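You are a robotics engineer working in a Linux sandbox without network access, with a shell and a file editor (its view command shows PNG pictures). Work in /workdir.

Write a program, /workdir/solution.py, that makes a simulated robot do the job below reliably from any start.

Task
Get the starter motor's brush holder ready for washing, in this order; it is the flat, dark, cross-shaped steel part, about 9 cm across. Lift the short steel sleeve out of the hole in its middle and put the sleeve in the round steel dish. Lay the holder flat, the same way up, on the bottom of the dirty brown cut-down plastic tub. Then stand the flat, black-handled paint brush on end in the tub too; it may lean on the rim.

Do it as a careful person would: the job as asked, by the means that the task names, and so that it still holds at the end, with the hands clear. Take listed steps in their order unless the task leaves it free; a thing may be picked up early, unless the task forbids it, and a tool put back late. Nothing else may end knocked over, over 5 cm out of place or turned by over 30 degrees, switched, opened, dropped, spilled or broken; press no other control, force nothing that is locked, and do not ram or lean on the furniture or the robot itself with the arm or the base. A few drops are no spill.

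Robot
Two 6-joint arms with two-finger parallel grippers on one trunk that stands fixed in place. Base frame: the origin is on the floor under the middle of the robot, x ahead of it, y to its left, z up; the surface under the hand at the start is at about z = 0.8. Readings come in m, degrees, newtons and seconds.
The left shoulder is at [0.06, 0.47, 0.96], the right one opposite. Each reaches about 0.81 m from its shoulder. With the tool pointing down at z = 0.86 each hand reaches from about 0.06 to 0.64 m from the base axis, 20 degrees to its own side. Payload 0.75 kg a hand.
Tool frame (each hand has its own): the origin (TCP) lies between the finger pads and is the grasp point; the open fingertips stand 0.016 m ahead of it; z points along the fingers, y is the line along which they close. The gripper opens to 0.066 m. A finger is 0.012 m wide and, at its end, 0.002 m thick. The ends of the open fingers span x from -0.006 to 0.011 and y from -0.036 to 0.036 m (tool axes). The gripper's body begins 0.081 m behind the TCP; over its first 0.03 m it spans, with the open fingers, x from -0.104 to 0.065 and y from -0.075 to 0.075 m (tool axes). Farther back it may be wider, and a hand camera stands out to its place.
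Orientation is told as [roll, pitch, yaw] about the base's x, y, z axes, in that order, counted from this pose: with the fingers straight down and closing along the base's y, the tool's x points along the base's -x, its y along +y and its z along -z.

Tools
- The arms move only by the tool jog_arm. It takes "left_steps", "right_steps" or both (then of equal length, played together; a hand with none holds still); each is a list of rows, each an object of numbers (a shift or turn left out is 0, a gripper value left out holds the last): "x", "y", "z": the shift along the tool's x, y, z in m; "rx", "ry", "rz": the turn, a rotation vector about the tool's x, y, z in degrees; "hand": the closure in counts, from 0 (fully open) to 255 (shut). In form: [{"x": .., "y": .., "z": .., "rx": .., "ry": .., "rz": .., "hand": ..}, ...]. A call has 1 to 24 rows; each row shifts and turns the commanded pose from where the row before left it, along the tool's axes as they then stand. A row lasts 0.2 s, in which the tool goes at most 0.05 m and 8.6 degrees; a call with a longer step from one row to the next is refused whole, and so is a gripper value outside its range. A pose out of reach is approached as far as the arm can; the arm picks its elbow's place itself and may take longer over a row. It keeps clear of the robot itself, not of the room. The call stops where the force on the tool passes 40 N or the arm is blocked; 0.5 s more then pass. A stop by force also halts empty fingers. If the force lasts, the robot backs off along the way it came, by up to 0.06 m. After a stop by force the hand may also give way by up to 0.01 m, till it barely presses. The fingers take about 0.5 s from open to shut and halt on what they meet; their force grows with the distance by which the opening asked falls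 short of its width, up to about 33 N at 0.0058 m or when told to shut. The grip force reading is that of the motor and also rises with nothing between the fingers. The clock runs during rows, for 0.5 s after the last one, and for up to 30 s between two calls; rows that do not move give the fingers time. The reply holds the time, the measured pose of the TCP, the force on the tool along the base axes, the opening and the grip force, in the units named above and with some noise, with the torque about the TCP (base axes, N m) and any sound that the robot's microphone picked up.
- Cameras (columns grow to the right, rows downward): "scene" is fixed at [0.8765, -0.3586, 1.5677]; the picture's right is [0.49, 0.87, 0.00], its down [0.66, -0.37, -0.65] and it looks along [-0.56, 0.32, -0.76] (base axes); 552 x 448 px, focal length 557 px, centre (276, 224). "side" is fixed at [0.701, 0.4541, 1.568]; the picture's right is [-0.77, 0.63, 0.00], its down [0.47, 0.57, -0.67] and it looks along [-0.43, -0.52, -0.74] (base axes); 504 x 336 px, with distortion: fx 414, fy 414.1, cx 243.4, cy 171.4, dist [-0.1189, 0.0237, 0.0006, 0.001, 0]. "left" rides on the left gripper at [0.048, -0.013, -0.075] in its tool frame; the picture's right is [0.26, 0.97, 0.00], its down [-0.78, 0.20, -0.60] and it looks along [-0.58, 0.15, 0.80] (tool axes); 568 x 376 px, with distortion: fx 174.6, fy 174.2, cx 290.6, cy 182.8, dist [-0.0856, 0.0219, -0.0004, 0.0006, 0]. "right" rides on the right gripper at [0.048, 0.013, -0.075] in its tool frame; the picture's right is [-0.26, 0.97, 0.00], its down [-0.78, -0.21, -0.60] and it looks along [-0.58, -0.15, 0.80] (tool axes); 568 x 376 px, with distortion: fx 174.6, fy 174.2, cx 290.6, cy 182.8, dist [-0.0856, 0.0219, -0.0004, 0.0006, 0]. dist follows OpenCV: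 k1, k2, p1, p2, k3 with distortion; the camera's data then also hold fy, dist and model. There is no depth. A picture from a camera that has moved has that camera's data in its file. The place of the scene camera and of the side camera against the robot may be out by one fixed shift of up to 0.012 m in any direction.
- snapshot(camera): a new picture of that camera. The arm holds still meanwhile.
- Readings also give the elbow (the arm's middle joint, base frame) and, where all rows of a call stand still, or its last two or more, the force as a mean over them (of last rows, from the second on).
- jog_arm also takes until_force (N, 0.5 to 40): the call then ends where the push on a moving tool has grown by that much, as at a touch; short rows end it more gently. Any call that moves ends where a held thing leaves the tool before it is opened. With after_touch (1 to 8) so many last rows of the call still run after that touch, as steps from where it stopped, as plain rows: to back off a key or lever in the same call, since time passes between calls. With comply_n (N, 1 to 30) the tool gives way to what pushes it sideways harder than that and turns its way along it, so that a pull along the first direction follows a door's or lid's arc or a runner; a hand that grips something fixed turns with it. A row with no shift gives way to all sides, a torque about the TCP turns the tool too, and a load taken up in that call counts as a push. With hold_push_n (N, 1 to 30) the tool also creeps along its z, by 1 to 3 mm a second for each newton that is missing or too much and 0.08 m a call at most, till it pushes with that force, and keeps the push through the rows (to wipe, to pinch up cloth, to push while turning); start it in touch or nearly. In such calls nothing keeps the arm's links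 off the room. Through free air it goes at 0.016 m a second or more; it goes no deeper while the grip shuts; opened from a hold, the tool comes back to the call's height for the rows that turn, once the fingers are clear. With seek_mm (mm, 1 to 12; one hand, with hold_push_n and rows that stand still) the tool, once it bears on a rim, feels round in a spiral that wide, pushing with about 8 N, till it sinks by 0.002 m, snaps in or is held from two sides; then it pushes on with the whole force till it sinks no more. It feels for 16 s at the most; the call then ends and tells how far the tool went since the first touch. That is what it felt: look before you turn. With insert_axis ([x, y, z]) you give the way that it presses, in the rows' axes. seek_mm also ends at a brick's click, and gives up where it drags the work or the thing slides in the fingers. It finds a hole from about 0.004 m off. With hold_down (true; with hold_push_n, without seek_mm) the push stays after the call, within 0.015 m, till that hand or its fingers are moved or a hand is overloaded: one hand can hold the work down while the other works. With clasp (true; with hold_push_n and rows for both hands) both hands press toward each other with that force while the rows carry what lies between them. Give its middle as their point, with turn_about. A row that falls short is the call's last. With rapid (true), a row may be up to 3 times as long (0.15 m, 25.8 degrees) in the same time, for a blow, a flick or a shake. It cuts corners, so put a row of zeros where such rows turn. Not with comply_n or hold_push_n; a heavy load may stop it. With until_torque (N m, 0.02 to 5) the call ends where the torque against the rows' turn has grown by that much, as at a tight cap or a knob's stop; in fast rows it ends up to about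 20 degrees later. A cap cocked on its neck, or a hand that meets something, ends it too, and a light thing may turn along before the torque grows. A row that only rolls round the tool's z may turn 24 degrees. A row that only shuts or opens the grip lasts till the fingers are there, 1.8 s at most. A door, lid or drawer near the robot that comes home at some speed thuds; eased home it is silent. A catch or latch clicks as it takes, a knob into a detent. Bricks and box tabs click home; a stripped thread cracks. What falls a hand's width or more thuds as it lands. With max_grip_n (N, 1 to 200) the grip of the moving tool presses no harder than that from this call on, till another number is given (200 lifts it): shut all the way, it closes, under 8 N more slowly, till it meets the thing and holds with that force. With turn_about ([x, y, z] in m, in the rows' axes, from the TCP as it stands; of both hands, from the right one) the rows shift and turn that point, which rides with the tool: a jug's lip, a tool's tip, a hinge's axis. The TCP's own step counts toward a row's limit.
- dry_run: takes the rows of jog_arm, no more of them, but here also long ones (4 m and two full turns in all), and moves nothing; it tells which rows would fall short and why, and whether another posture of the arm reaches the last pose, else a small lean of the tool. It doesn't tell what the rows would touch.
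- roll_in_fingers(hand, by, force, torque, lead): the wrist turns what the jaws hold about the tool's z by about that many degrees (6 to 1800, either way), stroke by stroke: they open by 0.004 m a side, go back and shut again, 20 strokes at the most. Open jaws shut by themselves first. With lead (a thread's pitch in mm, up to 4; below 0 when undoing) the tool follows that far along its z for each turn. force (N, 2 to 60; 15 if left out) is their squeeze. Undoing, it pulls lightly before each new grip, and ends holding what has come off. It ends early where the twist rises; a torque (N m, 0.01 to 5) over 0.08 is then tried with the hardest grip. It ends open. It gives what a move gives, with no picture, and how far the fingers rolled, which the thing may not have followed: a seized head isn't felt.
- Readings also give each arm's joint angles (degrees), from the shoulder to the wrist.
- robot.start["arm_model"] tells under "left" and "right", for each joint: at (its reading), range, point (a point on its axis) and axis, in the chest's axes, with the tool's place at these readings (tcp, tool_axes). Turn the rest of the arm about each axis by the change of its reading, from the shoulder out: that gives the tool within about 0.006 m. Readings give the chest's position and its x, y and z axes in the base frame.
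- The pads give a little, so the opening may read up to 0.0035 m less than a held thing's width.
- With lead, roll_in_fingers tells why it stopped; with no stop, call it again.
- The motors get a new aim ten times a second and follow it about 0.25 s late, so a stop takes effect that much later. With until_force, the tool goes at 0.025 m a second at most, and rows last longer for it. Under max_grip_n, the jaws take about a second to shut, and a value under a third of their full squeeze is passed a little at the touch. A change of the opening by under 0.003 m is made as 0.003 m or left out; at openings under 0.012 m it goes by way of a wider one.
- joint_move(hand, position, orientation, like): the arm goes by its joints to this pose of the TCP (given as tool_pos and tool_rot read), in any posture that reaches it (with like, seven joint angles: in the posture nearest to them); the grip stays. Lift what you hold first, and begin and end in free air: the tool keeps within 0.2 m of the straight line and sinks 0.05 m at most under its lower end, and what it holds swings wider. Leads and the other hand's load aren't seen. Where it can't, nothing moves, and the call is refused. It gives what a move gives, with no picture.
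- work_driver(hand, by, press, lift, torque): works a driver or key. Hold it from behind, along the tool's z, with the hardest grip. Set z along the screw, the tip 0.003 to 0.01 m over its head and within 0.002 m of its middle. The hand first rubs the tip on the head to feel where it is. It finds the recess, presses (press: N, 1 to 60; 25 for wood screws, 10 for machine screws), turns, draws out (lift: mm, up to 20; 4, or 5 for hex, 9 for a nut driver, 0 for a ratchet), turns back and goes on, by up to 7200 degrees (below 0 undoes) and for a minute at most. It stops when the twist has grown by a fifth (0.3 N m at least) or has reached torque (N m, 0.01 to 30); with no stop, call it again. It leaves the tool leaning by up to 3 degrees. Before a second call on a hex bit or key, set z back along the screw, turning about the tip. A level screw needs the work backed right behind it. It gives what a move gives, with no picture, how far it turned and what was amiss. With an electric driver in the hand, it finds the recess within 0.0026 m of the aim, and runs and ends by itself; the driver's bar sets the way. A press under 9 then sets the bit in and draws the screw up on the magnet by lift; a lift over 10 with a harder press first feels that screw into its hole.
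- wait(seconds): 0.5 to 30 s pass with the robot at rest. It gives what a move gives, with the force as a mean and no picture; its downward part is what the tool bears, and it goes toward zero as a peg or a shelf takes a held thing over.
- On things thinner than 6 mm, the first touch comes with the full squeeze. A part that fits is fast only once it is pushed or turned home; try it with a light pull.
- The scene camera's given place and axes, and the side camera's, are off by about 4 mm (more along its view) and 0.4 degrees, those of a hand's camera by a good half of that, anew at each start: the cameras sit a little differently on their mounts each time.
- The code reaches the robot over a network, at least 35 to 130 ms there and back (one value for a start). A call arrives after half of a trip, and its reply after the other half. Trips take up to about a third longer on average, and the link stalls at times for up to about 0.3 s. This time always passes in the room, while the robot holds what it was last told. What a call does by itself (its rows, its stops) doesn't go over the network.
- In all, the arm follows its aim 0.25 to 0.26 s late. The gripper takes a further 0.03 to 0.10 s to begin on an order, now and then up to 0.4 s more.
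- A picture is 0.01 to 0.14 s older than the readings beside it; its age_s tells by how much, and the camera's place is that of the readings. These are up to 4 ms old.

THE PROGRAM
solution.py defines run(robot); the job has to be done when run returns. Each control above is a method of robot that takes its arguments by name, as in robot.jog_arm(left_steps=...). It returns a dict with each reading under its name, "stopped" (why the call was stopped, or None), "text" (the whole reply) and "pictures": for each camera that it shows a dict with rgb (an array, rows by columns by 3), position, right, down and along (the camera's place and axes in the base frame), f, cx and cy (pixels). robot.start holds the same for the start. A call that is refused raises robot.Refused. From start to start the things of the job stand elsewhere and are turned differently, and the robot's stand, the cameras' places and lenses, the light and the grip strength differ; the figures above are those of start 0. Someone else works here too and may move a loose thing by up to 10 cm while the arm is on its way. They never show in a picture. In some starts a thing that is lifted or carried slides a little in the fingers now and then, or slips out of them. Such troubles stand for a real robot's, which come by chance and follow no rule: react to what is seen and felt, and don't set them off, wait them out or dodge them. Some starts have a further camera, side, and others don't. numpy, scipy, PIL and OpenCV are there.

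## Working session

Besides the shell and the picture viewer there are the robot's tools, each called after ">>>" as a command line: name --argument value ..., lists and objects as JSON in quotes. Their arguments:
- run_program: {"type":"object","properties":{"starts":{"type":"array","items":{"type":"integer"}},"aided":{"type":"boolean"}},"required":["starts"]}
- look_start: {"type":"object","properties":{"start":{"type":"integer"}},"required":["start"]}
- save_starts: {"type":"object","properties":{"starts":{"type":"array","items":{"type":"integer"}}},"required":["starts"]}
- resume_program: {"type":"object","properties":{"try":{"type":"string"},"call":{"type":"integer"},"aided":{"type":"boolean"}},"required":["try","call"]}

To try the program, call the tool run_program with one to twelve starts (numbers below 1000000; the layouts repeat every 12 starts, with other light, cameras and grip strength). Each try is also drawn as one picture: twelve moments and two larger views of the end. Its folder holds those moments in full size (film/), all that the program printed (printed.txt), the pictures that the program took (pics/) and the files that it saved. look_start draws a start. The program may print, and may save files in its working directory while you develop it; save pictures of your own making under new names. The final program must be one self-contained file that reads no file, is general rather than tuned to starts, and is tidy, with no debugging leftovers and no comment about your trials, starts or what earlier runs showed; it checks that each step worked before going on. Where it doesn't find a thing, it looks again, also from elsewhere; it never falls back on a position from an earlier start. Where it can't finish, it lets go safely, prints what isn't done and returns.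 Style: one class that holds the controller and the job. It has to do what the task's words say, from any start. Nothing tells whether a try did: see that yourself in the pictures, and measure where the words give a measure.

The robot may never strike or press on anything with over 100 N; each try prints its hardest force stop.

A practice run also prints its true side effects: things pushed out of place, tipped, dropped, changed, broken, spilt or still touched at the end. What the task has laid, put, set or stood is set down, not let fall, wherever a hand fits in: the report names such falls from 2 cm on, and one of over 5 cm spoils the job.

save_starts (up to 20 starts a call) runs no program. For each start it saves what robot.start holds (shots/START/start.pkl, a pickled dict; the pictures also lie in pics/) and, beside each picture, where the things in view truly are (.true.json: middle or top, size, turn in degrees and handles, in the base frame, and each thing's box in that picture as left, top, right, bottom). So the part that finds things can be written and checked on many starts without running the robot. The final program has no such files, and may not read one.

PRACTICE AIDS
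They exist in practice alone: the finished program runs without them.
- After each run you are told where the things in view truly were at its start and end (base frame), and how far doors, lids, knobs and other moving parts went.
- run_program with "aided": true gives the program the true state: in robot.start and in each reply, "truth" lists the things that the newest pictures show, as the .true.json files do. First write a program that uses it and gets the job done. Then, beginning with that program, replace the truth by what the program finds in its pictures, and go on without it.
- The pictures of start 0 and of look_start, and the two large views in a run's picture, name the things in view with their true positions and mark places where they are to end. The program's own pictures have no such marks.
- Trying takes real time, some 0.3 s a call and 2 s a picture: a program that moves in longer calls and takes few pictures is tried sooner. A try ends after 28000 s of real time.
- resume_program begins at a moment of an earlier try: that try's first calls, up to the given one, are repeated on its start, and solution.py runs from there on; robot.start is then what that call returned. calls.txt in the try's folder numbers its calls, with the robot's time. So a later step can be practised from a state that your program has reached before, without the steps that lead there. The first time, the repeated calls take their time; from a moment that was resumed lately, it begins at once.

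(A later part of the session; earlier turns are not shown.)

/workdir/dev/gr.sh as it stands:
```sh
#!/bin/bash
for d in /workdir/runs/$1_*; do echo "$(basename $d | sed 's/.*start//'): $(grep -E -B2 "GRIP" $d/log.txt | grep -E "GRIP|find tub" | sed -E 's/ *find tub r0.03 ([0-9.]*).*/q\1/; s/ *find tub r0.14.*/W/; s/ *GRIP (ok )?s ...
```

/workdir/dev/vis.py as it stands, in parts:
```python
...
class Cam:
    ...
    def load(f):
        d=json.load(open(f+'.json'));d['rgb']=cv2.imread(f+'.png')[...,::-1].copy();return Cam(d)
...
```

>>> run_program --starts '[140,128,130,119,121,126,135,144]' --aided true

```text
start 140: the program ran to its end; ended at 182 s after 88 calls; force stops 0; side effects: none; picture: runs/036_start140/film.png
truly, at the start (base frame, m): keeper sleeve middle [0.46, 0.0, 0.809], turned -90.0 degrees; dish top [0.525, 0.21, 0.814], turned -122.0 degrees; brush holder middle [0.46, 0.0, 0.806], turned -90.0 degrees; paint brush middle [0.469, -0.268, 0.806], turned -174.0 degrees; cut-down tub middle [0.584, -0.056, 0.837], turned -9.0 degrees; steel parts dish middle [0.525, 0.21, 0.821], turned -122.0 degrees
truly, at the end (base frame, m): keeper sleeve middle [0.529, 0.205, 0.823], turned -56.0 degrees; dish top [0.525, 0.21, 0.814], turned -122.0 degrees; brush holder middle [0.572, -0.043, 0.81], turned -147.0 degrees; wash tub top [0.562, -0.05, 0.804], turned -17.0 degrees; paint brush middle [0.51, -0.06, 0.883], turned 18.0 degrees; cut-down tub middle [0.562, -0.05, 0.837], turned -17.0 degrees; steel parts dish middle [0.525, 0.21, 0.821], turned -122.0 degrees
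truly, parts that move: centre plate turns from 0 (shut) to 360 (open) degrees: 0 at the start, 0 to 0 on the way, 0 at the end; shift fork turns from 0 (shut) to 22 (open) degrees: -0 at the start, -0 to -0 on the way, -0 at the end; drive pinion slides from 0 (shut) to 15 (open) mm: -0 at the start, -0 to -0 on the way, -0 at the end; spring coil slides from 0 (shut) to 5 (open) mm: 0 at the start, 0 to 0 on the way, 0 at the end
Setback: the brush was not seen in its place.
Setback: neither hand can get at the brush.
Setback: neither hand can get at the brush.
Setback: neither hand can get at the brush.
Setback: neither hand can get at the brush.
Setback: neither hand can get at the brush.
Setback: neither hand can get at the brush.
Setback: neither hand can get at the brush.
Not done: the brush is not in its place in the tub.

start 128: the program ran to its end; ended at 154 s after 80 calls; force stops 0; side effects: none; picture: runs/036_start128/film.png
truly, at the start (base frame, m): keeper sleeve middle [0.46, 0.0, 0.809], turned -90.0 degrees; dish top [0.525, 0.21, 0.814], turned -122.0 degrees; brush holder middle [0.46, 0.0, 0.806], turned -90.0 degrees; wash tub top [0.584, -0.056, 0.804], turned -9.0 degrees; paint brush middle [0.469, -0.269, 0.806], turned -174.0 degrees; cut-down tub middle [0.584, -0.056, 0.837], turned -9.0 degrees; steel parts dish middle [0.525, 0.21, 0.821], turned -122.0 degrees
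truly, at the end (base frame, m): keeper sleeve middle [0.525, 0.208, 0.823], turned -57.0 degrees; dish top [0.525, 0.21, 0.814], turned -122.0 degrees; brush holder middle [0.598, -0.039, 0.81], turned -72.0 degrees; wash tub top [0.586, -0.045, 0.804], turned -20.0 degrees; paint brush middle [0.557, -0.086, 0.901], turned 58.0 degrees; cut-down tub middle [0.586, -0.045, 0.837], turned -20.0 degrees; steel parts dish middle [0.525, 0.21, 0.821], turned -122.0 degrees
truly, parts that move: centre plate turns from 0 (shut) to 360 (open) degrees: 0 at the start, 0 to 0 on the way, 0 at the end; shift fork turns from 0 (shut) to 22 (open) degrees: -0 at the start, -0 to -0 on the way, -0 at the end; drive pinion slides from 0 (shut) to 15 (open) mm: -0 at the start, -0 to -0 on the way, -0 at the end; spring coil slides from 0 (shut) to 5 (open) mm: 0 at the start, 0 to 0 on the way, 0 at the end

start 130: the program ran to its end; ended at 223 s after 111 calls; force stops 0; side effects: none; picture: runs/036_start130/film.png
truly, at the start (base frame, m): keeper sleeve middle [0.41, -0.05, 0.809], turned -90.0 degrees; dish top [0.448, 0.187, 0.814], turned 129.0 degrees; brush holder middle [0.41, -0.05, 0.806], turned -90.0 degrees; wash tub top [0.518, -0.106, 0.804], turned 1.0 degrees; paint brush middle [0.419, -0.274, 0.806], turned 32.0 degrees; cut-down tub middle [0.518, -0.106, 0.837], turned 1.0 degrees; steel parts dish middle [0.448, 0.187, 0.821], turned 129.0 degrees; scrap of emery cloth middle [0.662, -0.215, 0.806], its own corners [[0.646, -0.172, 0.805], [0.642, -0.257, 0.807], [0.679, -0.258, 0.806], [0.682, -0.174, 0.807]], 94% lying open
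truly, at the end (base frame, m): keeper sleeve middle [0.448, 0.184, 0.823], turned -60.0 degrees; dish top [0.448, 0.187, 0.814], turned 129.0 degrees; brush holder middle [0.554, -0.101, 0.81], turned -105.0 degrees; wash tub top [0.541, -0.109, 0.804], turned -22.0 degrees; paint brush middle [0.514, -0.156, 0.894], turned 82.0 degrees; cut-down tub middle [0.541, -0.109, 0.837], turned -22.0 degrees; steel parts dish middle [0.448, 0.187, 0.821], turned 129.0 degrees
truly, parts that move: centre plate turns from 0 (shut) to 360 (open) degrees: 0 at the start, 0 to 0 on the way, 0 at the end; shift fork turns from 0 (shut) to 22 (open) degrees: -0 at the start, -0 to -0 on the way, -0 at the end; drive pinion slides from 0 (shut) to 15 (open) mm: -0 at the start, -0 to -0 on the way, -0 at the end; spring coil slides from 0 (shut) to 5 (open) mm: 0 at the start, 0 to 0 on the way, 0 at the end
Setback: the brush has to be taken in another grasp.
Setback: the tub is not where it was.

start 119: the program ran to its end; ended at 606 s after 275 calls; force stops 0; side effects: none; picture: runs/036_start119/film.png
truly, at the start (base frame, m): keeper sleeve middle [0.41, 0.0, 0.809], turned -90.0 degrees; dish top [0.345, 0.269, 0.814], turned 178.0 degrees; brush holder middle [0.41, 0.0, 0.806], turned -90.0 degrees; paint brush middle [0.386, -0.168, 0.806], turned -56.0 degrees; cut-down tub middle [0.55, 0.02, 0.837], turned -90.0 degrees; steel parts dish middle [0.345, 0.269, 0.821], turned 178.0 degrees
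truly, at the end (base frame, m): keeper sleeve middle [0.345, 0.266, 0.823], turned -81.0 degrees; dish top [0.345, 0.269, 0.814], turned 178.0 degrees; brush holder middle [0.557, 0.008, 0.81], turned -48.0 degrees; paint brush middle [0.516, -0.001, 0.869], turned 25.0 degrees; cut-down tub middle [0.547, 0.015, 0.837], turned -87.0 degrees; steel parts dish middle [0.345, 0.269, 0.821], turned 178.0 degrees
truly, parts that move: centre plate turns from 0 (shut) to 360 (open) degrees: 0 at the start, 0 to 0 on the way, 0 at the end; shift fork turns from 0 (shut) to 22 (open) degrees: -0 at the start, -0 to -0 on the way, -0 at the end; drive pinion slides from 0 (shut) to 15 (open) mm: -0 at the start, -0 to -0 on the way, -0 at the end; tester switch turns from -18 (shut) to 18 (open) degrees: -17.9 at the start, -17.9 to -17.9 on the way, -17.9 at the end; spring coil slides from 0 (shut) to 5 (open) mm: 0 at the start, 0 to 0 on the way, 0 at the end; spray trigger turns from 0 (shut) to 16 (open) degrees: -0 at the start, -0 to -0 on the way, -0 at the end; growler switch turns from -18 (shut) to 18 (open) degrees: -17.9 at the start, -17.9 to -17.9 on the way, -17.9 at the end
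Setback: the brush was not seen in its place.
Setback: the fingers missed the brush.
Setback: the brush was not found.
Setback: the brush was not found.
Setback: the brush was not found.
Setback: the brush was not found.
Setback: the brush is not where it was.
Setback: the fingers missed the brush.
Not done: the brush is not in its place in the tub.

start 121: the program ran to its end; ended at 165 s after 82 calls; force stops 0; side effects: none; picture: runs/036_start121/film.png
truly, at the start (base frame, m): keeper sleeve middle [0.41, -0.1, 0.809], turned -90.0 degrees; dish top [0.46, 0.146, 0.814], turned -27.0 degrees; brush holder middle [0.41, -0.1, 0.806], turned -90.0 degrees; wash tub top [0.532, -0.088, 0.804], turned -91.0 degrees; paint brush middle [0.525, -0.328, 0.806], turned 136.0 degrees; cut-down tub middle [0.532, -0.088, 0.837], turned -91.0 degrees; steel parts dish middle [0.46, 0.146, 0.821], turned -27.0 degrees; scrap of emery cloth middle [0.662, -0.265, 0.806], its own corners [[0.646, -0.222, 0.805], [0.642, -0.307, 0.807], [0.679, -0.308, 0.806], [0.682, -0.224, 0.807]], 94% lying open
truly, at the end (base frame, m): keeper sleeve middle [0.46, 0.142, 0.823], turned -80.0 degrees; dish top [0.46, 0.146, 0.814], turned -27.0 degrees; brush holder middle [0.548, -0.068, 0.81], turned -58.0 degrees; wash tub top [0.538, -0.075, 0.804], turned -78.0 degrees; paint brush middle [0.49, -0.068, 0.902], turned -8.0 degrees; cut-down tub middle [0.538, -0.075, 0.837], turned -78.0 degrees; steel parts dish middle [0.46, 0.146, 0.821], turned -27.0 degrees
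truly, parts that move: centre plate turns from 0 (shut) to 360 (open) degrees: 0 at the start, 0 to 0 on the way, 0 at the end; shift fork turns from 0 (shut) to 22 (open) degrees: -0 at the start, -0 to -0 on the way, -0 at the end; drive pinion slides from 0 (shut) to 15 (open) mm: -0 at the start, -0 to -0 on the way, -0 at the end; spring coil slides from 0 (shut) to 5 (open) mm: 0 at the start, 0 to 0 on the way, 0 at the end; plier handle turns from 0 (shut) to 42 (open) degrees: 24.1 at the start, 24.1 to 24.1 on the way, 24.1 at the end

start 126: the program ran to its end; ended at 190 s after 97 calls; force stops 0; side effects: none; picture: runs/036_start126/film.png
truly, at the start (base frame, m): keeper sleeve middle [0.36, -0.05, 0.809], turned -90.0 degrees; dish top [0.34, 0.155, 0.814], turned 54.0 degrees; brush holder middle [0.36, -0.05, 0.806], turned -90.0 degrees; wash tub top [0.5, -0.03, 0.804], turned -90.0 degrees; paint brush middle [0.361, -0.272, 0.806], turned 32.0 degrees; cut-down tub middle [0.5, -0.03, 0.837], turned -90.0 degrees; steel parts dish middle [0.34, 0.155, 0.821], turned 54.0 degrees; scrap of emery cloth middle [0.612, -0.215, 0.806], its own corners [[0.596, -0.172, 0.805], [0.592, -0.257, 0.807], [0.629, -0.258, 0.806], [0.632, -0.174, 0.807]], 94% lying open
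truly, at the end (base frame, m): keeper sleeve middle [0.34, 0.154, 0.823], turned -81.0 degrees; dish top [0.34, 0.155, 0.814], turned 54.0 degrees; brush holder middle [0.512, -0.012, 0.81], turned -66.0 degrees; wash tub top [0.502, -0.022, 0.804], turned -92.0 degrees; paint brush middle [0.487, -0.07, 0.9], turned 70.0 degrees; cut-down tub middle [0.502, -0.022, 0.837], turned -92.0 degrees; steel parts dish middle [0.34, 0.155, 0.821], turned 54.0 degrees; tester switch middle [0.618, 0.482, 0.824], turned to -17.9 degrees (shut -18.0, open 18.0); carbon brush middle [0.628, -0.308, 0.811], turned -80.0 degrees; scrap of emery cloth middle [0.612, -0.215, 0.806], its own corners [[0.596, -0.172, 0.805], [0.592, -0.257, 0.807], [0.629, -0.258, 0.806], [0.632, -0.174, 0.807]], 94% lying open; carbon brush middle [0.64, -0.272, 0.811], turned 10.0 degrees
truly, parts that move: centre plate turns from 0 (shut) to 360 (open) degrees: 0 at the start, 0 to 0 on the way, 0 at the end; shift fork turns from 0 (shut) to 22 (open) degrees: -0 at the start, -0 to -0 on the way, -0 at the end; drive pinion slides from 0 (shut) to 15 (open) mm: -0 at the start, -0 to -0 on the way, -0 at the end; tester switch turns from -18 (shut) to 18 (open) degrees: -17.9 at the start, -17.9 to -17.9 on the way, -17.9 at the end; spring coil slides from 0 (shut) to 5 (open) mm: 0 at the start, 0 to 0 on the way, 0 at the end
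Setback: the brush has to be taken in another grasp.

start 135: the program ran to its end; ended at 157 s after 80 calls; force stops 0; side effects: none; picture: runs/036_start135/film.png
truly, at the start (base frame, m): keeper sleeve middle [0.36, -0.05, 0.809], turned -90.0 degrees; dish top [0.436, 0.213, 0.814], turned 16.0 degrees; brush holder middle [0.36, -0.05, 0.806], turned -90.0 degrees; wash tub top [0.5, -0.03, 0.804], turned -90.0 degrees; paint brush middle [0.313, -0.278, 0.806], turned -156.0 degrees; cut-down tub middle [0.5, -0.03, 0.837], turned -90.0 degrees; steel parts dish middle [0.436, 0.213, 0.821], turned 16.0 degrees; scrap of emery cloth middle [0.612, -0.215, 0.806], its own corners [[0.596, -0.172, 0.805], [0.592, -0.257, 0.807], [0.629, -0.258, 0.806], [0.632, -0.174, 0.807]], 94% lying open; taped carton middle [0.655, 0.013, 0.818], turned -89.0 degrees
truly, at the end (base frame, m): keeper sleeve middle [0.436, 0.211, 0.823], turned -59.0 degrees; dish top [0.436, 0.213, 0.814], turned 16.0 degrees; brush holder middle [0.513, -0.021, 0.81], turned -73.0 degrees; wash tub top [0.502, -0.029, 0.804], turned -95.0 degrees; paint brush middle [0.485, -0.076, 0.901], turned 69.0 degrees; cut-down tub middle [0.502, -0.029, 0.837], turned -95.0 degrees; steel parts dish middle [0.436, 0.213, 0.821], turned 16.0 degrees; tester switch middle [0.618, 0.482, 0.824], turned to -17.9 degrees (shut -18.0, open 18.0); carbon brush middle [0.628, -0.308, 0.811], turned -80.0 degrees; scrap of emery cloth middle [0.612, -0.215, 0.806], its own corners [[0.596, -0.172, 0.805], [0.592, -0.257, 0.807], [0.629, -0.258, 0.806], [0.632, -0.174, 0.807]], 94% lying open; carbon brush middle [0.64, -0.272, 0.811], turned 10.0 degrees
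truly, parts that move: centre plate turns from 0 (shut) to 360 (open) degrees: 0 at the start, 0 to 0 on the way, 0 at the end; shift fork turns from 0 (shut) to 22 (open) degrees: -0 at the start, -0 to -0 on the way, -0 at the end; drive pinion slides from 0 (shut) to 15 (open) mm: -0 at the start, -0 to -0 on the way, -0 at the end; tester switch turns from -18 (shut) to 18 (open) degrees: -17.9 at the start, -17.9 to -17.9 on the way, -17.9 at the end; spring coil slides from 0 (shut) to 5 (open) mm: 0 at the start, 0 to 0 on the way, 0 at the end; spray trigger turns from 0 (shut) to 16 (open) degrees: -0 at the start, -0 to -0 on the way, -0 at the end

start 144: the program ran to its end; ended at 150 s after 79 calls; force stops 0; side effects: none; picture: runs/036_start144/film.png
truly, at the start (base frame, m): keeper sleeve middle [0.41, -0.05, 0.809], turned -90.0 degrees; dish top [0.421, 0.183, 0.814], turned -64.0 degrees; brush holder middle [0.41, -0.05, 0.806], turned -90.0 degrees; wash tub top [0.55, -0.03, 0.804], turned -90.0 degrees; paint brush middle [0.438, -0.294, 0.806], turned -6.0 degrees; cut-down tub middle [0.55, -0.03, 0.837], turned -90.0 degrees; steel parts dish middle [0.421, 0.183, 0.821], turned -64.0 degrees
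truly, at the end (base frame, m): keeper sleeve middle [0.419, 0.181, 0.823], turned -79.0 degrees; dish top [0.421, 0.183, 0.814], turned -64.0 degrees; brush holder middle [0.561, -0.011, 0.81], turned -72.0 degrees; wash tub top [0.552, -0.023, 0.804], turned -91.0 degrees; paint brush middle [0.532, -0.071, 0.899], turned 67.0 degrees; cut-down tub middle [0.552, -0.023, 0.837], turned -91.0 degrees; steel parts dish middle [0.421, 0.183, 0.821], turned -64.0 degrees
truly, parts that move: centre plate turns from 0 (shut) to 360 (open) degrees: 0 at the start, 0 to 0 on the way, 0 at the end; shift fork turns from 0 (shut) to 22 (open) degrees: -0 at the start, -0 to -0 on the way, -0 at the end; drive pinion slides from 0 (shut) to 15 (open) mm: -0 at the start, -0 to -0 on the way, -0 at the end; tester switch turns from -18 (shut) to 18 (open) degrees: -17.9 at the start, -17.9 to -17.9 on the way, -17.9 at the end; spring coil slides from 0 (shut) to 5 (open) mm: 0 at the start, 0 to 0 on the way, 0 at the end; spray trigger turns from 0 (shut) to 16 (open) degrees: -0 at the start, -0 to -0 on the way, -0 at the end
```

```bash
cd /workdir && dev/gr.sh 036; python dev/t_foot.py 036; echo; dev/gr.sh 035;  python dev/t_foot.py 035
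```

```text
119: q1.34  28/150a2 T 32/153a0 L12 f3 z12 t0 | q1.39  40/147a2 T 44/150a1 L17 f3 z12 t0 | q1.36  44/145a-0 T 48/149a-0 L20 f1 z12 t0  => 149 0.812
121: q1.65  35/139a2 T 41/143a-1 L4 f32 z0 t0 | q1.60  43/139a1 T 52/142a-2 L9 f30 z-1 t0  => 101 0.804
126: q1.81  40/146a1 T 41/144a3 L8 f22 z1 t0 | q1.77  45/145a0 T 46/142a3 L10 f22 z1 t0  => 107 0.804
128: q1.74  40/144a3 T 41/143a4 L6 f27 z0 t0 | q1.71  45/144a2 T 46/143a1 L9 f25 z0 t0  => 104 0.804
130: q1.91  39/142a22 T 42/142a21 L9 f21 z1 t0 | q1.87  44/140a20 T 49/141a20 L13 f17 z1 t0 | q1.83  45/139a15 T 51/139a17 L15 f14 z1 t0 | q1.75  46/138a16 T 52/139a18 L16 f14 z1 t0 | q1.79  47/138a15 T 53/139a18 L17 f13 z1 t0  => 119 0.803
135: q1.72  38/141a1 T 41/143a2 L6 f27 z-1 t0 | q1.81  44/141a0 T 47/142a0 L9 f26 z-1 t0  => 105 0.804
140: q0.98    GRIP LOST seen 29/152a5 T 18/153a7 L6 f3 z10 t0 | q0.79    GRIP LOST seen 42/149a2 T 31/150a6 L12 f3 z9 t0 | q0.98    GRIP LOST seen 46/148a0 T 34/150a4 L13 f3 z9 t0  => 132 0.805
144: q1.75  38/138a2 T 36/143a1 L6 f21 z0 t0 | q1.77  43/138a1 T 43/142a1 L9 f21 z0 t0  => 109 0.804
036_start119 // f37z3L-2 f36z9L-2 f3z17L-1 f3z13L-1 f3z12L12 f3z12L17 f1z12L20 => f-13z10L44 holder -9 at 19
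036_start121 // f43z2L-8 f44z0L-8 f44z0L-8 f43z3L-9 f32z0L-9 f32z0L-9 f32z0L4 f30z-1L9 => f30z0L11 holder -9 at 41
036_start126 // f41z-1L-4 f41z3L-5 f22z2L-5 f22z2L-5 f22z1L8 f22z1L10 => f21z0L17 holder -12 at 34
036_start128 // f41z-1L-7 f43z-1L-8 f29z1L-7 f30z1L-7 f27z0L6 f25z0L9 => f26z0L14 holder -11 at 46
036_start130 // f34z-1L-2 f35z3L-3 f15z6L-3 f15z6L-3 f12z1L10 f9z1L15 f9z1L17 f9z1L18 f7z1L18 f7z2L20 => f7z0L27 holder -13 at 10
036_start135 // f43z-1L-7 f45z3L-7 f25z0L-7 f25z0L-7 f27z-1L6 f26z-1L9 => f24z0L15 holder -11 at 38
036_start140 // f38z5L-7 f40z8L-8 f8z12L-8 f8z12L-8 f1z10L7 f3z9L12 f4z9L13 => f-11z0L39 holder -10 at 32
036_start144 // f30z0L-0 f32z1L-0 f24z1L-7 f24z1L-7 f21z0L6 f21z0L9 => f20z0L19 holder -14 at 43

119: q1.56  37/142a1 T 39/143a1 L5 f28 z-1 t0 | q1.59  45/142a-0 T 48/142a-2 L9 f26 z-1 t0  => 104 0.804
121: q1.65  33/139a4 T 37/143a3 L5 f25 z-1 t0 | q1.82  42/138a1 T 45/142a0 L9 f23 z-1 t0 | q1.81  44/138a1 T 49/141a-1 L11 f23 z-1 t0  => 106 0.804
126: q1.76  32/148a-1 T 36/143a1 L5 f24 z0 t0 | q1.61  41/148a-1 T 44/142a1 L8 f25 z-1 t0 | q1.57  45/146a-0 T 48/141a1 L10 f24 z-1 t0  => 105 0.804
130: q1.78  43/145a22 T 47/143a23 L12 f17 z3 t0 | q1.91  47/142a17 T 50/140a18 L16 f12 z2 t0 | q1.89  49/141a13 T 51/140a13 L18 f9 z2 t0 | q1.89  47/141a12 T 50/140a12 L17 f10 z1 t0  => 118 0.803
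135: q1.72  34/141a0 T 38/143a0 L5 f26 z-1 t0 | q1.77  42/140a-0 T 47/142a-1 L9 f25 z-1 t0 | q1.78  44/140a-0 T 47/142a-1 L9 f25 z-1 t0  => 104 0.804
140: q1.33    GRIP LOST seen 37/146a1 T 27/142a5 L-4 f36 z-1 t0 | q1.80  45/134a2 T 48/143a2 L8 f29 z0 t0  => 104 0.804
035_start119 // f38z-1L-2 f41z-1L-4 f25z0L-5 f25z0L-5 f28z-1L4 f26z-1L9 => f26z0L14 holder -9 at 30
035_start121 // f43z1L-9 f43z1L-9 f43z0L-9 f31z0L-10 f32z0L-10 f25z-1L5 f23z-1L9 f23z-1L11 => f21z0L16 holder -13 at 38
035_start126 // f41z-1L-6 f42z0L-8 f25z1L-8 f27z1L-8 f24z0L5 f25z-1L8 f24z-1L10 => f23z0L15 holder -12 at 37
035_start130 // f31z0L1 f32z4L1 f11z7L1 f11z7L1 f7z3L15 f6z2L18 f6z2L19 f8z1L18 f8z2L18 => f11z-1L26 holder -12 at 16
035_start135 // f44z-1L-7 f44z-1L-7 f43z3L-8 f27z2L-8 f27z2L-8 f26z-1L5 f25z-1L9 f25z-1L9 => f25z0L14 holder -11 at 41
035_start140 // f40z-1L-8 f40z-1L-8 f36z-1L-15 f36z-1L-15 f36z-1L-4 => f49z-1L-55 holder -10 at 25 // f40z3L-6 f39z1L-6 f39z1L-6 f39z1L-6 f31z0L-6 f33z0L-6 f29z0L8 => f26z0L14 holder -11 at 36
```

```bash
cd /workdir && for s in 119 140; do echo == $s; awk '/ATTEMPT brush/{n++} n==1' runs/036_start$s/log.txt | grep -v "TRUE \(sleeve\|dish\|holder\)" | tail -62 | cut -c1-190; done
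```

```text
== 119
 62 straight r t120 at [553.  14. 982.] err [-0.5 -0.6  6.5] [ 0.1 -0.5  0.1] q [ 52.  46.  43. -31.  54.  41.] F [1.5, 2.9, 6.0] w 0.013 
 63 look right
      find tub r0.03 1.70 [556.6  19.4 799.2] yaw -0.2 slope 1.5 next [] 0.1s
   NOTE foot r 25.2 z 42.0 az -136 lean -9.3 | centre err [ 1.2  1.3 -3.9] lean err -2.3
         TRUE brush [0.515, 0.001, 0.927] yaw -156.0 tilt 87 z [0.828, 1.025]
         TRUE tub [0.548, 0.016, 0.837] yaw -89.0 tilt 0 z [0.8, 0.874]
 64 straight r t124 at [521.   5. 961.] err [-0.1 -1.3 -3. ] [-0.1  0.3 -0.4] q [ 54.  36.  67. -43.  40.  58.] F [15.7, 22.2, -1.5] w 0.013 
   NOTE foot r 47.5 z 21.1 az -158 lean -5.3 | centre err [-2.5  0.6 -3.9] lean err -2.3
         TRUE brush [0.517, 0.002, 0.906] yaw -165.0 tilt 88 z [0.807, 1.005]
 65 straight r t126 at [523.   6. 941.] err [ 0.2 -0.9  6. ] [-0.2 -0.4  0.1] q [ 54.  38.  69. -47.  37.  63.] F [0.5, 0.9, 4.6] w 0.013 
   NOTE foot r 44.3 z 0.9 az -159 lean -4.6 | centre err [-2.8  0.8 -2.9] lean err -2.6
         TRUE brush [0.517, 0.006, 0.912] yaw -171.0 tilt 88 z [0.813, 1.011]
 66 straight r t128 at [523.  10. 947.] err [1.  2.4 1.6] [-0.6 -0.6  0.1] q [ 54.  38.  68. -46.  37.  62.] F [-8.3, -13.3, -2.8] w 0.013 
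   NOTE foot r 42.0 z 6.5 az -164 lean -4.4 | centre err [-1.9  0.4 -3.3] lean err -2.4
         TRUE brush [0.546, 0.017, 0.92] yaw 165.0 tilt 89 z [0.821, 1.018]
 67 straight r t131 at [551.  21. 954.] err [-0.8  3.1  9.7] [-1.1 -1.3  0.3] q [ 52.  43.  57. -41.  39.  55.] F [-14.8, -19.0, -2.1] w 0.013 
   NOTE foot r 11.7 z 12.5 az 173 lean -3.7 | centre err [-3.   1.2 -5.2] lean err -2.7
         TRUE brush [0.546, 0.017, 0.916] yaw 170.0 tilt 89 z [0.817, 1.015]
 68 straight r t133 at [552.  21. 951.] err [-0.   3.2 10.5] [-1.  -1.2  0.3] q [ 52.  43.  57. -41.  39.  55.] F [-10.4, -15.3, -0.5] w 0.013 
   NOTE foot r 11.1 z 9.2 az 173 lean -3.8 | centre err [-2.3  1.3 -4.5] lean err -2.8
         TRUE brush [0.526, 0.008, 0.914] yaw 22.0 tilt 102 z [0.816, 1.012]
 69 straight r t136 at [522.  12. 951.] err [-2.1  4.6  9.7] [-1.3 -0.7  0.3] q [ 56.  36.  79. -87.  32. 103.] F [10.0, 13.2, -1.3] w 0.013 
   NOTE foot r 9.4 z 13.0 az 146 lean 10.7 | centre err [-2.3  5.3 -0.2] lean err -1.3
 70 look right
      find tub r0.03 1.34 [551.5  24.2 802.6] yaw -0.2 slope 2.1 next [1.06, 1.06] 0.1s
   GRIP ok seen 28/150a2 true 32/153a0 L12 f3 z12 t0
         TRUE brush [0.518, 0.005, 0.912] yaw 23.0 tilt 107 z [0.816, 1.008]
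 71 straight r t138 at [510.   9. 950.] err [-3.9  7.6 11. ] [-1.7 -0.6  0.2] q [  57.   35.   85. -103.   35.  118.] F [5.5, 9.6, 6.3] w 0.0133 
   NOTE foot r 4.5 z 10.9 az 159 lean 15.6 | centre err [ 0.6  4.1 -2.3] lean err -1.4
 72 look right
      find tub r0.03 1.39 [551.4  27.  804.1] yaw -0.2 slope 2.6 next [1.11, 1.08] 0.1s
   GRIP ok seen 40/147a2 true 44/150a1 L17 f3 z12 t0
         TRUE brush [0.516, 0.003, 0.911] yaw 24.0 tilt 110 z [0.816, 1.006]
 73 straight r t141 at [507.   7. 948.] err [-3.3  8.2 11. ] [-1.6 -0.6  0.4] q [  58.   35.   87. -108.   37.  124.] F [4.9, 9.5, 7.6] w 0.0133 
   NOTE foot r 3.3 z 9.6 az -149 lean 17.3 | centre err [ 1.2  2.1 -3.4] lean err -2.7
 74 look right
      find tub r0.03 1.36 [551.5  28.  805. ] yaw -0.2 slope 2.7 next [1.19, 1.05] 0.1s
   GRIP ok seen 44/145a-0 true 48/149a-0 L20 f1 z12 t0
         TRUE brush [0.493, -0.006, 0.89] yaw 22.0 tilt 134 z [0.814, 0.965]
         TRUE tub [0.545, 0.014, 0.837] yaw -87.0 tilt 0 z [0.8, 0.874]
 76 grip 0.040 r t144 at [506.   9. 949.] err [-1.2  2.2  0. ] [-0.5  0.2 -0.2] q [  58.   35.   87. -108.   36.  124.] F [3.7, 6.2, -2.6] w 0.0403 
 77 straight r t147 at [451. -12. 962.] err [-1.6  1.  -3.5] [-0.7  0.7  0. ] q [  62.   26.  100. -109.   40.  128.] F [6.7, 12.3, -7.2] w 0.0403 
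 78 straight r t149 at [405. -33. 988.] err [-0.6  2.1  1.9] [-0.7 -0.2 -0. ] q [ 66.  16. 101. -78.  40. 100.] F [3.3, 2.2, -8.4] w 0.0403 
 79 look right
      find tub r0.03 1.53 [552.5  21.4 808.4] yaw -0.2 slope 3.2 next [] 0.1s
   STANDING lean 26.7 q 1.09 centre [-49.4 -19.2  89. ]
 80 swing    r t154 at [ 426.   18. 1009.] err [-0.7  1.  10.3] [-1.2 -0.3  0.3] q [ 62.  28.  68. -36.  54. 100.] F [-9.5, -18.0, -3.7] w 0.066 
 81 look right
      find tub r0.03 1.59 [551.1  11.4 802.5] yaw -0.3 slope 2.5 next [0.91] 0.1s
   STANDING lean 41.0 q 0.81 centre [ 48.4 -22.8  86.3]
 82 swing    r t159 at [ 498.  -87. 1003.] err [-1.1 -0.6  4.1] [-0.4 -0.5  0.2] q [ 30.  25.  74.  39.  56. -21.] F [13.6, 8.4, 2.2] w 0.066 
 83 look right
      find tub r0.03 1.12 [532.6  -2.6 792.9] yaw -0.2 slope 2.7 next [0.99, 0.85] 0.1s
      find tub r0.14 1.00 [527.9 -20.3 807.1] yaw -0.3 slope 9.2 next [0.98, 0.8] 0.0s
   STANDING lean 35.5 q 1.11 centre [ 34.7 -27.4  76.1]
 84 swing    r t165 at [ 284. -402. 1026.] err [ 4.2 -1.7 -3.8] [-0.6  0.2 -0.5] q [ 16. -23. 116.   1.  87.   1.] F [11.9, 5.5, 3.3] w 0.066 
 85 swing    l t169 at [501. 141. 996.] err [ 1.1  1.9 -1.6] [-0.3  0.1 -0.7] q [ 24.  21.  81.  41.  58. -28.] F [-14.5, 7.1, -0.9] w 0.066 
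 86 look left
      find tub r0.03 1.37 [540.3  14.6 814.5] yaw -0.2 slope 3.2 next [1.09, 0.99] 0.1s
   STANDING lean 38.2 q 1.40 centre [-51.6 -16.   85. ]
   PLACED brush False
SETBACK the brush was not seen in its place
== 140
      find tub r0.03 1.57 [577.5 -59.4 800. ] yaw -0.5 slope 2.8 next [] 0.1s
   NOTE foot r 16.6 z 18.5 az 164 lean -25.4 | centre err [5.1 1.  0.4] lean err 2.6
         TRUE brush [0.551, -0.051, 0.925] yaw -167.0 tilt 78 z [0.827, 1.023]
         TRUE tub [0.572, -0.052, 0.837] yaw -11.0 tilt 0 z [0.8, 0.874]
         TRUE brush [0.539, -0.051, 0.928] yaw -171.0 tilt 82 z [0.829, 1.027]
         TRUE tub [0.567, -0.05, 0.837] yaw -13.0 tilt 0 z [0.8, 0.874]
 64 straight r t127 at [552. -60. 966.] err [-0.6  4.3 -1. ] [-0.6 -0.1  0. ] q [ 51.  32.  83. -81.  37.  99.] F [15.1, 15.3, -5.2] w 0.0133 
   NOTE foot r 45.9 z 23.0 az -176 lean -4.9 | centre err [-9.4 -1.  -2.9] lean err 3.1
         TRUE brush [0.539, -0.051, 0.908] yaw -175.0 tilt 83 z [0.809, 1.007]
         TRUE tub [0.565, -0.05, 0.837] yaw -13.0 tilt 0 z [0.8, 0.874]
 65 straight r t130 at [552. -61. 946.] err [-0.6  3.2  8.1] [-0.8 -0.5  0.4] q [ 51.  33.  85. -86.  37. 106.] F [0.2, 3.7, 5.4] w 0.0133 
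   NOTE foot r 44.3 z 3.0 az -176 lean -4.5 | centre err [-10.3  -1.7  -2.8] lean err 2.5
         TRUE brush [0.539, -0.051, 0.911] yaw -172.0 tilt 82 z [0.812, 1.009]
 66 straight r t131 at [552. -60. 949.] err [-0.3  3.5 -1.4] [-0.6  0.2  0.1] q [ 51.  33.  84. -84.  37. 103.] F [0.6, -1.2, -8.6] w 0.0133 
   NOTE foot r 45.5 z 5.8 az -175 lean -5.2 | centre err [-10.4  -1.7  -3.1] lean err 2.8
         TRUE brush [0.571, -0.048, 0.915] yaw -173.0 tilt 82 z [0.816, 1.014]
 67 straight r t134 at [583. -58. 953.] err [0.4 1.2 6.6] [-0.6 -0.3  0.3] q [ 49.  37.  77. -80.  35.  97.] F [-13.9, -13.7, 2.0] w 0.0133 
   NOTE foot r 13.4 z 11.7 az -180 lean -4.7 | centre err [-11.3  -1.4  -1.2] lean err 3.3
 68 straight r t136 at [583. -56. 952.] err [0.5 2.6 9.1] [-0.7 -0.7  0.4] q [ 49.  37.  77. -81.  35.  98.] F [-6.7, -10.5, 3.4] w 0.0133 
   NOTE foot r 12.6 z 10.2 az 172 lean -4.3 | centre err [-11.    0.   -2.6] lean err 3.7
         TRUE brush [0.552, -0.046, 0.913] yaw 20.0 tilt 97 z [0.814, 1.012]
 69 straight r t140 at [556. -60. 953.] err [1.6 3.8 6.1] [-0.9  0.2  0.4] q [  52.   36.   89. -113.   46.  131.] F [1.6, 0.2, 4.6] w 0.0133 
   NOTE foot r 7.6 z 11.2 az 148 lean 9.8 | centre err [-9.8 -4.  -0.7] lean err 2.8
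 70 look right
      find tub r0.03 0.98 [550.6 -57.6 804.8] yaw -0.5 slope 3.4 next [0.89, 0.86] 0.1s
   GRIP LOST seen 29/152a5 true 18/153a7 L6 f3 z10 t0
         TRUE brush [0.542, -0.049, 0.911] yaw 16.0 tilt 102 z [0.813, 1.009]
 71 straight r t142 at [543. -65. 950.] err [0.1 5.4 5.5] [-1.   0.1  0.2] q [  53.   37.   93. -121.   52.  139.] F [5.0, 6.8, 4.5] w 0.0133 
   NOTE foot r 6.9 z 10.6 az 175 lean 14.9 | centre err [-8.7 -5.6 -1.2] lean err 2.9
 72 look right
      find tub r0.03 0.79 [594.9 -49.  810. ] yaw -0.5 slope 2.0 next [0.76, 0.75] 0.1s
   GRIP LOST seen 42/149a2 true 31/150a6 L12 f3 z9 t0
         TRUE brush [0.54, -0.051, 0.911] yaw 18.0 tilt 103 z [0.813, 1.008]
 73 straight r t144 at [540. -67. 950.] err [-0.8  5.   5.7] [-1.   0.1  0.7] q [  54.   37.   95. -122.   54.  142.] F [3.6, 2.9, 4.6] w 0.0133 
   NOTE foot r 7.8 z 10.8 az -178 lean 16.2 | centre err [-9.5 -5.7 -1.7] lean err 3.2
 74 look right
      find tub r0.03 0.98 [606.3 -53.5 806.8] yaw -0.5 slope 3.2 next [0.78, 0.68] 0.1s
   GRIP LOST seen 46/148a0 true 34/150a4 L13 f3 z9 t0
         TRUE brush [0.513, -0.064, 0.883] yaw 25.0 tilt 132 z [0.804, 0.962]
         TRUE tub [0.563, -0.05, 0.837] yaw -14.0 tilt 0 z [0.8, 0.874]
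 76 grip 0.040 r t148 at [540. -66. 950.] err [0.3 1.  0.1] [-0.3  0.2 -0.1] q [  54.   36.   95. -123.   54.  142.] F [-1.2, -0.8, 0.3] w 0.0401 
         TRUE brush [0.51, -0.061, 0.883] yaw 19.0 tilt 132 z [0.805, 0.962]
 77 straight r t151 at [483. -75. 952.] err [ 1.4  2.6 -2.3] [-0.6  0.6  0.2] q [  59.   30.  106. -120.   59.  144.] F [10.0, 12.5, -7.1] w 0.0401 
 78 straight r t153 at [434. -81. 999.] err [ 0.3  2.5 -1.8] [-0.4 -0.1  0.2] q [ 61.  14.  99. -66.  46.  92.] F [0.7, -0.3, -9.5] w 0.0401 
 79 look right
      find tub r0.03 1.62 [555.1 -64.1 793.9] yaw -0.5 slope 1.8 next [0.69, 0.63] 0.1s
   STANDING lean 24.8 q 0.80 centre [-52.9 -11.   87.6]
 80 swing    r t158 at [ 455.  -70. 1010.] err [1.1 0.9 7.3] [-0.7  0.1  0.5] q [ 54.  16.  86. -33.  44.  94.] F [-10.5, -13.3, -3.3] w 0.066 
 81 look right
      find tub r0.03 1.64 [553.6 -57.9 796.2] yaw -0.5 slope 1.5 next [1.05] 0.1s
   STANDING lean 12.3 q 0.86 centre [-35.3  30.8  96.8]
 82 swing    r t164 at [ 525. -173. 1005.] err [-0.8 -0.5  1.7] [ 0.4 -0.3 -0.2] q [ 19.  22.  78.  42.  62. -32.] F [-18.7, -5.0, -5.1] w 0.066 
 83 look right
      find tub r0.03 1.51 [562.  -48.3 811.7] yaw -0.5 slope 2.3 next [1.09, 0.89] 0.1s
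   STANDING lean 57.4 q 0.71 centre [-42.7 -19.9  76. ]
 84 swing    r t169 at [ 280. -400. 1029.] err [ 0.1 -0.4 -1. ] [-0.2 -0.6  0.5] q [ 17. -24. 117.   0.  87.   3.] F [11.1, 4.7, 3.5] w 0.066 
 85 swing    l t173 at [ 517.   55. 1007.] err [3.6 2.5 4.6] [-0.3 -0.5 -0.1] q [ 38.  29.  63.  16.  54. -42.] F [-16.7, 13.9, -4.4] w 0.066 
 86 look left
      find tub r0.03 1.51 [561.  -45.4 803.8] yaw -0.6 slope 1.9 next [1.02, 0.97] 0.1s
   STANDING lean 39.0 q 1.37 centre [-53.7  -0.   83.9]
   PLACED brush False
SETBACK the brush was not seen in its place
```

```bash
cd /workdir && cat dev/dbg.py; diff <(sed -n '/the brush$/,/the job$/p' /tmp/sol_v031.py) <(sed -n '/the brush$/,/the job$/p' dev/core.py)
```

```text
np.set_printoptions(precision=1,suppress=True,linewidth=200)
import time as _time,pickle as _pickle
NM={'holder':'brush holder','tub':'cut-down tub','dish':'steel parts dish','brush':'paint brush','sleeve':'keeper sleeve'}
def fmt(p): return f"{(p[:3,3]*1e3).round(1)} yaw {bearing(p[:2,0]):.1f} slope {slope(p):.1f}"
def log(*a):
    with open('log.txt','a') as f: print(*a,file=f)
class Spy:
    def __init__(s,r): s.r=r;s.start=r.start;s.Refused=r.Refused;s.n=0;s.TR={};s.t=0;s.see(r.start)
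    def see(s,rep):
        s.t=rep.get('time',s.t)
        for t in rep.get('truth',[]):
            k={v:k for k,v in NM.items()}.get(t['name'])
            if not k: continue
            o=s.TR.get(k)
            if o is None or np.abs(np.subtract(o['centre'],t['centre'])).max()>.0015 or abs(o['tilt']-t['tilt'])>1 or abs(wrap(o['yaw']-t['yaw']))>3:
                s.TR[k]=t;log(f"         TRUE {k} {t['centre']} yaw {t['yaw']} tilt {t['tilt']} z {t.get('foot_top_z')}")
    def __getattr__(s,n):
        def call(**k):
            rep=getattr(s.r,n)(**k);s.n+=1;s.see(rep);return rep
        return call
class Dev(WashJob):
    VIEWS=[]
    def rep(s,arm,goal,tag):
        h=s.hand(arm);r=s.reading
        log(f"{s.robot.n:3d} {tag:8s} {arm.name[0]} t{r['time']:.0f} at {(h[:3,3]*1e3).round(0)} err {(h[:3,3]-goal[:3,3])*1e3} {between(goal,h)[3:]} q {s.joints(arm).round(0)} F {r[arm.name+'_contact_force']} w {s.width(arm)} {r['stopped'] or ''}")
    def straight(s,arm,goal,*a,**k):
        try: super().straight(arm,goal,*a,**k)
        finally: s.rep(arm,goal,'straight')
    def swing(s,arm,goal,*a,**k):
        try: super().swing(arm,goal,*a,**k)
        finally: s.rep(arm,goal,'swing')
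    def fingers(s,arm,opening,*a,**k):
        h=s.hand(arm)
        try: super().fingers(arm,opening,*a,**k)
        finally: s.rep(arm,h,f'grip {opening:.3f}')
    def look(s,camera):
        v=super().look(camera);log(f"{s.robot.n:3d} look {camera}");v.call=s.robot.n;v.camera=camera
        s.VIEWS.append({k:x for k,x in vars(v).items() if k not in('image','free')}|dict(width=s.width(s.arms[camera]) if camera in SIDE else None,places=dict(s.places),load=s.load and (s.load.name,s.load.arm.name,s.load.pose),truth=dict(s.robot.TR)))
        _pickle.dump(s.VIEWS,open('views.pkl','wb'));return v
    def find(s,view,name,plane,reach,*a,**k):
        t=_time.time();F=super().find(view,name,plane,reach,*a,**k)
        log(f"      find {name} r{reach if not np.ndim(reach) else 'all'} "+(f"{F[0].quality:.2f} {fmt(F[0].pose)} next {[round(f.quality,2) for f in F[1:] if apart(f.pose,F[0].pose)>.01][:2]}" if F else 'none')+f" {_time.time()-t:.1f}s");return F
    def pick(s,step,P):
        m=s.mark(step.name);c,arm,side,g=s.best_grasp(s.resting(m),P);b=s.resting(m)@turn('z',side)
        log(f"PLAN {step.name} {arm.name} side {side} tilt {180-slope(g.pose):.0f} flip {int(g.pose[0,0]>0)} pick {s.strain(arm,[b@p for p in g.stages+[g.pose]]):.2f} place {s.best_way(arm,step,g)[0]:.2f}");super().pick(step,P)
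    DR=[]
    def drive(s,arm,path,opening=None,touching=False,**k):
        b=s.joints(arm);super().drive(arm,path,opening,touching,**k)
        s.DR.append(dict(arm=arm.name,call=s.robot.n,before=b,path=np.array(path),aim=arm.aim.copy(),after=s.joints(arm),touching=touching,load=s.load and s.load.name,F=s.reading[arm.name+'_contact_force']));_pickle.dump(s.DR,open('drives.pkl','wb'))
    def find_standing(s,v,n,place,cup):
        F=super().find_standing(v,n,place,cup);f=max(F,key=lambda f:f.quality,default=None)
        if f: p=np.linalg.inv(place)@f.pose;log('   STANDING',f"lean {np.degrees(np.arccos(-p[2,0])):.1f} q {f.quality:.2f} centre {apply(p,(0,0,.0065))*1e3}")
        return F
    def is_placed(s,step,arm=None):
        r=super().is_placed(step,arm);log('   PLACED',step.name,r);return r
    def note(s,arm):
        T=s.robot.TR;M=np.linalg.inv(s.places['tub'])@s.hand(arm)@s.load.pose;foot=apply(M,(.0985,0,.0065));c=apply(M,(0,0,.0065));t=''
        if 'brush' in T: t=f"| centre err {1e3*(c-np.array(T['brush']['centre'])+[*T['tub']['centre'][:2],TABLE])} lean err {slope(M)-T['brush']['tilt']:.1f}"
        log('   NOTE foot r %.1f z %.1f az %.0f lean %.1f'%(1e3*np.hypot(*foot[:2]),1e3*foot[2]-4,bearing(foot),slope(M)-90),t)
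    def track(s,arm,name):
        super().track(arm,name)
        if s.load and s.load.name=='brush': s.note(arm)
    def carry(s,pose,pace=None,**k):
        super().carry(pose,pace,**k)
        if s.load.name=='brush' and pace==.003: s.note(s.load.arm)
    def tub_around(s,brush):
        r=super().tub_around(brush)
        if 'brush' in s.robot.TR:
            tub=r
            T=s.robot.TR;b=T['brush'];g=between(tub,s.hand(s.load.arm))[:3];y=np.radians(b['yaw']);h=abs(np.cos(np.radians(b['tilt'])))
            top=np.array([-np.cos(y)*h,-np.sin(y)*h,np.sqrt(1-h*h)]);c=np.array(b['centre'])-[*T['tub']['centre'][:2],TABLE];tg=c+.04*top;f=c-.0985*top;u=tg[:2]/np.hypot(*tg[:2])
            a=between(brush,tub@shift(z=TUB.height))[1];ta=-(c-.025*top)[:2]@brush[:2,1]
            log(f"   GRIP {'ok' if r is not s.places['tub'] else 'LOST'} seen {1e3*np.hypot(*g[:2]):.0f}/{1e3*g[2]:.0f}a{1e3*a:.0f} true {1e3*np.hypot(*tg[:2]):.0f}/{1e3*tg[2]:.0f}a{1e3*ta:.0f} L{np.degrees(np.arcsin(top[:2]@u)):.0f} f{1e3*f[:2]@u:.0f} z{1e3*(b['foot_top_z'][0]-.804):.0f} t{T['tub']['tilt']}")
        return r
    def attempt(s,step):
        log('ATTEMPT',step.name)
        try: super().attempt(step)
        except Setback as e: log('SETBACK',e);raise
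    def calibrate(s,arm,p):
        super().calibrate(arm,p);log('cal',arm.name,between(arm.given_mount,arm.mount)*[1e3,1e3,1e3,1,1,1])
def run(robot):
    s=Dev(Spy(robot));s.work();s.look('scene')
29c29
<                                                 (0.045, 0, -5), (0.02, 0, -5), (0.02, 0, 12))]
---
>                                                 (0.045, 0, -5), (0.014, 0, -5), (0.007, 0, 10))]
39c39
<         """Look for the tub on whose floor the held brush stands; None if it is not clearly seen there."""
---
>         """Look for the tub on whose floor the held brush stands; its last place holds if it is not seen there."""
43,44c43,44
<         return next((fit.pose for fit in fits if fit.quality > SURE
<                      and abs(between(fit.pose, brush @ FOOT)[2] - TUB.floor) < 0.01), None)
---
>         return next((fit.pose for fit in fits if fit.quality > LIKELY
>                      and abs(between(fit.pose, brush @ FOOT)[2] - TUB.floor) < 0.01), self.places["tub"])
51c51
<         for _ in range(3):
---
>         for _ in range(5):
53,56c53
<             tub = self.tub_around(brush)
<             if tub is None:
<                 return
<             self.places["tub"] = tub
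---
>             tub = self.places["tub"] = self.tub_around(brush)
59c56
<             if abs(lack) < 0.0025 and abs(aside) < 0.006:
---
>             if abs(lack) < 0.002 and abs(aside) < 0.005:
61c58
<             tilt = turn("y", np.clip(np.degrees(lack / apart(FOOT, grip)), -4, 4))
---
>             tilt = turn("y", np.clip(np.degrees(lack / apart(FOOT, grip)), -5, 5))
75c72
<         for pose, height in ((by_wall, 0.003), (by_holder, 0.001), (by_holder, -0.002)):
---
>         for pose, height in ((by_wall, 0.004), (by_holder, 0.002), (by_holder, -0.002)):
```

```bash
cd /workdir && cat > dev/t_dr.py <<'E'
import sys,pickle,numpy as np
np.set_printoptions(precision=2,suppress=True,linewidth=220,floatmode='fixed')
d,a,b=sys.argv[1],int(sys.argv[2]),int(sys.argv[3])
for r in pickle.load(open(f'/workdir/runs/{d}/drives.pkl','rb')):
    if a<=r['call']<=b:
        print(r['call'],r['arm'][0],'T' if r['touching'] else ' ','mv',(r['path'][-1]-r['before'])[:3],'err',(r['after']-r['path'][-1])[:3],'after-aim',(r['after']-r['aim'])[:3],'q',r['after'][:3].round(0),len(r['path']))
E
python dev/t_dr.py 036_start119 50 73; echo; python dev/t_dr.py 036_start140 50 73
```

```text
50 r   mv [-1.51 11.07 -3.93] err [ 0.71  0.03 -0.07] after-aim [ 0.40 -0.41  0.20] q [58.00 38.00 78.00] 7
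52 r   mv [ 2.16  4.23 -0.69] err [ 0.14 -0.33 -0.01] after-aim [-0.10 -0.75  0.22] q [61.00 42.00 77.00] 7
54 r T mv [0.20 1.78 1.00] err [ 0.00 -0.28  0.10] after-aim [-0.05 -0.87 -0.49] q [61.00 43.00 78.00] 7
55 r T mv [0.00 0.00 0.00] err [ 0.00  0.10 -0.10] after-aim [-0.06  0.93 -0.28] q [61.00 43.00 78.00] 1
57 r T mv [-0.00 -2.77 -0.69] err [ 0.00 -0.23 -0.21] after-aim [-0.05  2.02  0.01] q [61.00 40.00 77.00] 7
58 r T mv [ 0.05 -0.80 -0.32] err [ 0.05 -0.40  0.12] after-aim [-0.01  1.86  0.34] q [61.00 39.00 77.00] 1
59 r   mv [-14.23 -13.12 -12.99] err [ 0.13 -0.58  0.79] after-aim [0.18 1.58 1.01] q [47.00 25.00 65.00] 18
61 r   mv [  5.04  21.52 -34.59] err [ 0.06  1.38 -2.91] after-aim [-0.10  0.86 -2.29] q [52.00 48.00 27.00] 9
62 r   mv [-0.19 -1.68 15.60] err [ 0.09 -0.62  0.20] after-aim [ 0.08 -0.44 -0.39] q [52.00 46.00 43.00] 9
64 r T mv [ 2.20 -9.63 23.10] err [-0.20 -0.07  0.40] after-aim [-0.33  1.96 -0.09] q [54.00 36.00 67.00] 13
65 r T mv [0.10 2.02 1.83] err [-0.10 -0.72  0.27] after-aim [-0.11 -0.59 -0.22] q [54.00 38.00 69.00] 9
66 r T mv [ 0.10  0.08 -1.11] err [-0.00  0.02 -0.09] after-aim [-0.14  0.14  0.53] q [54.00 38.00 68.00] 2
67 r T mv [ -1.83   6.16 -10.95] err [ 0.03 -0.96  0.55] after-aim [ 0.14 -0.80  1.17] q [52.00 43.00 57.00] 11
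68 r T mv [-0.03  1.18 -0.18] err [ 0.03 -0.78 -0.02] after-aim [ 0.02 -0.62  0.60] q [52.00 43.00 57.00] 5
69 r T mv [ 3.60 -6.28 22.37] err [ 0.10 -0.82  0.03] after-aim [-0.03  1.11 -0.46] q [56.00 36.00 79.00] 11
71 r T mv [ 0.98 -0.09  6.11] err [ 0.32 -0.91 -0.41] after-aim [ 0.19 -0.84 -0.90] q [57.00 35.00 85.00] 6
73 r T mv [0.03 0.72 2.74] err [ 0.37 -0.82 -0.54] after-aim [ 0.36 -0.77 -1.03] q [58.00 35.00 87.00] 6

51 r   mv [-0.72  7.34 -7.00] err [ 0.02  0.46 -0.40] after-aim [ 0.12 -0.52  0.62] q [23.00 50.00 55.00] 7
53 r T mv [-0.22  0.84  1.44] err [ 0.12  0.06 -0.44] after-aim [ 0.23 -0.69 -0.23] q [23.00 51.00 56.00] 6
54 r T mv [0.00 0.00 0.00] err [ 0.00  0.10 -0.30] after-aim [-0.04  0.77  0.22] q [23.00 51.00 56.00] 1
56 r T mv [-0.12 -2.36 -0.78] err [ 0.12 -0.14 -0.42] after-aim [0.08 1.95 0.40] q [23.00 49.00 55.00] 8
57 r T mv [-0.00 -0.56 -0.86] err [ 0.00  0.26 -1.04] after-aim [-0.04  2.35 -0.22] q [23.00 49.00 53.00] 1
58 r   mv [ 20.63 -22.75   8.63] err [ 0.07  0.55 -1.43] after-aim [-0.13  2.30 -1.22] q [43.00 26.00 60.00] 11
60 r   mv [  0.05  24.18 -29.96] err [ 0.15  0.92 -1.34] after-aim [ 0.13  0.18 -0.52] q [44.00 52.00 29.00] 12
61 r   mv [0.31 3.94 1.92] err [ 0.09  1.86 -3.32] after-aim [-0.07  1.61 -3.16] q [44.00 57.00 27.00] 9
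64 r T mv [  7.16 -25.97  55.97] err [ 0.24  0.37 -0.37] after-aim [ 0.13  2.38 -0.87] q [51.00 32.00 83.00] 28
65 r T mv [-0.22  2.16  2.04] err [ 0.12 -0.66 -0.14] after-aim [ 0.12 -0.32 -0.64] q [51.00 33.00 85.00] 10
66 r T mv [-0.14 -0.42 -0.52] err [ 0.04  0.32 -0.38] after-aim [ 0.15  2.33 -0.22] q [51.00 33.00 84.00] 2
67 r T mv [-2.37  4.23 -7.15] err [-0.13 -0.63 -0.05] after-aim [-0.02 -0.25  0.10] q [49.00 37.00 77.00] 11
68 r T mv [0.14 0.94 0.32] err [-0.04 -0.64 -0.32] after-aim [-0.16 -0.26 -0.82] q [49.00 37.00 77.00] 4
69 r T mv [ 3.67 -0.35 13.18] err [-0.17 -0.45 -0.68] after-aim [-0.28 -0.12 -1.18] q [52.00 36.00 89.00] 11
71 r T mv [1.00 0.87 4.92] err [-0.00 -0.47 -0.62] after-aim [-0.12 -0.16 -1.13] q [53.00 37.00 93.00] 7
73 r T mv [0.17 0.66 1.69] err [ 0.13 -0.66 -0.29] after-aim [ 0.02 -0.36 -0.80] q [54.00 37.00 95.00] 4
```

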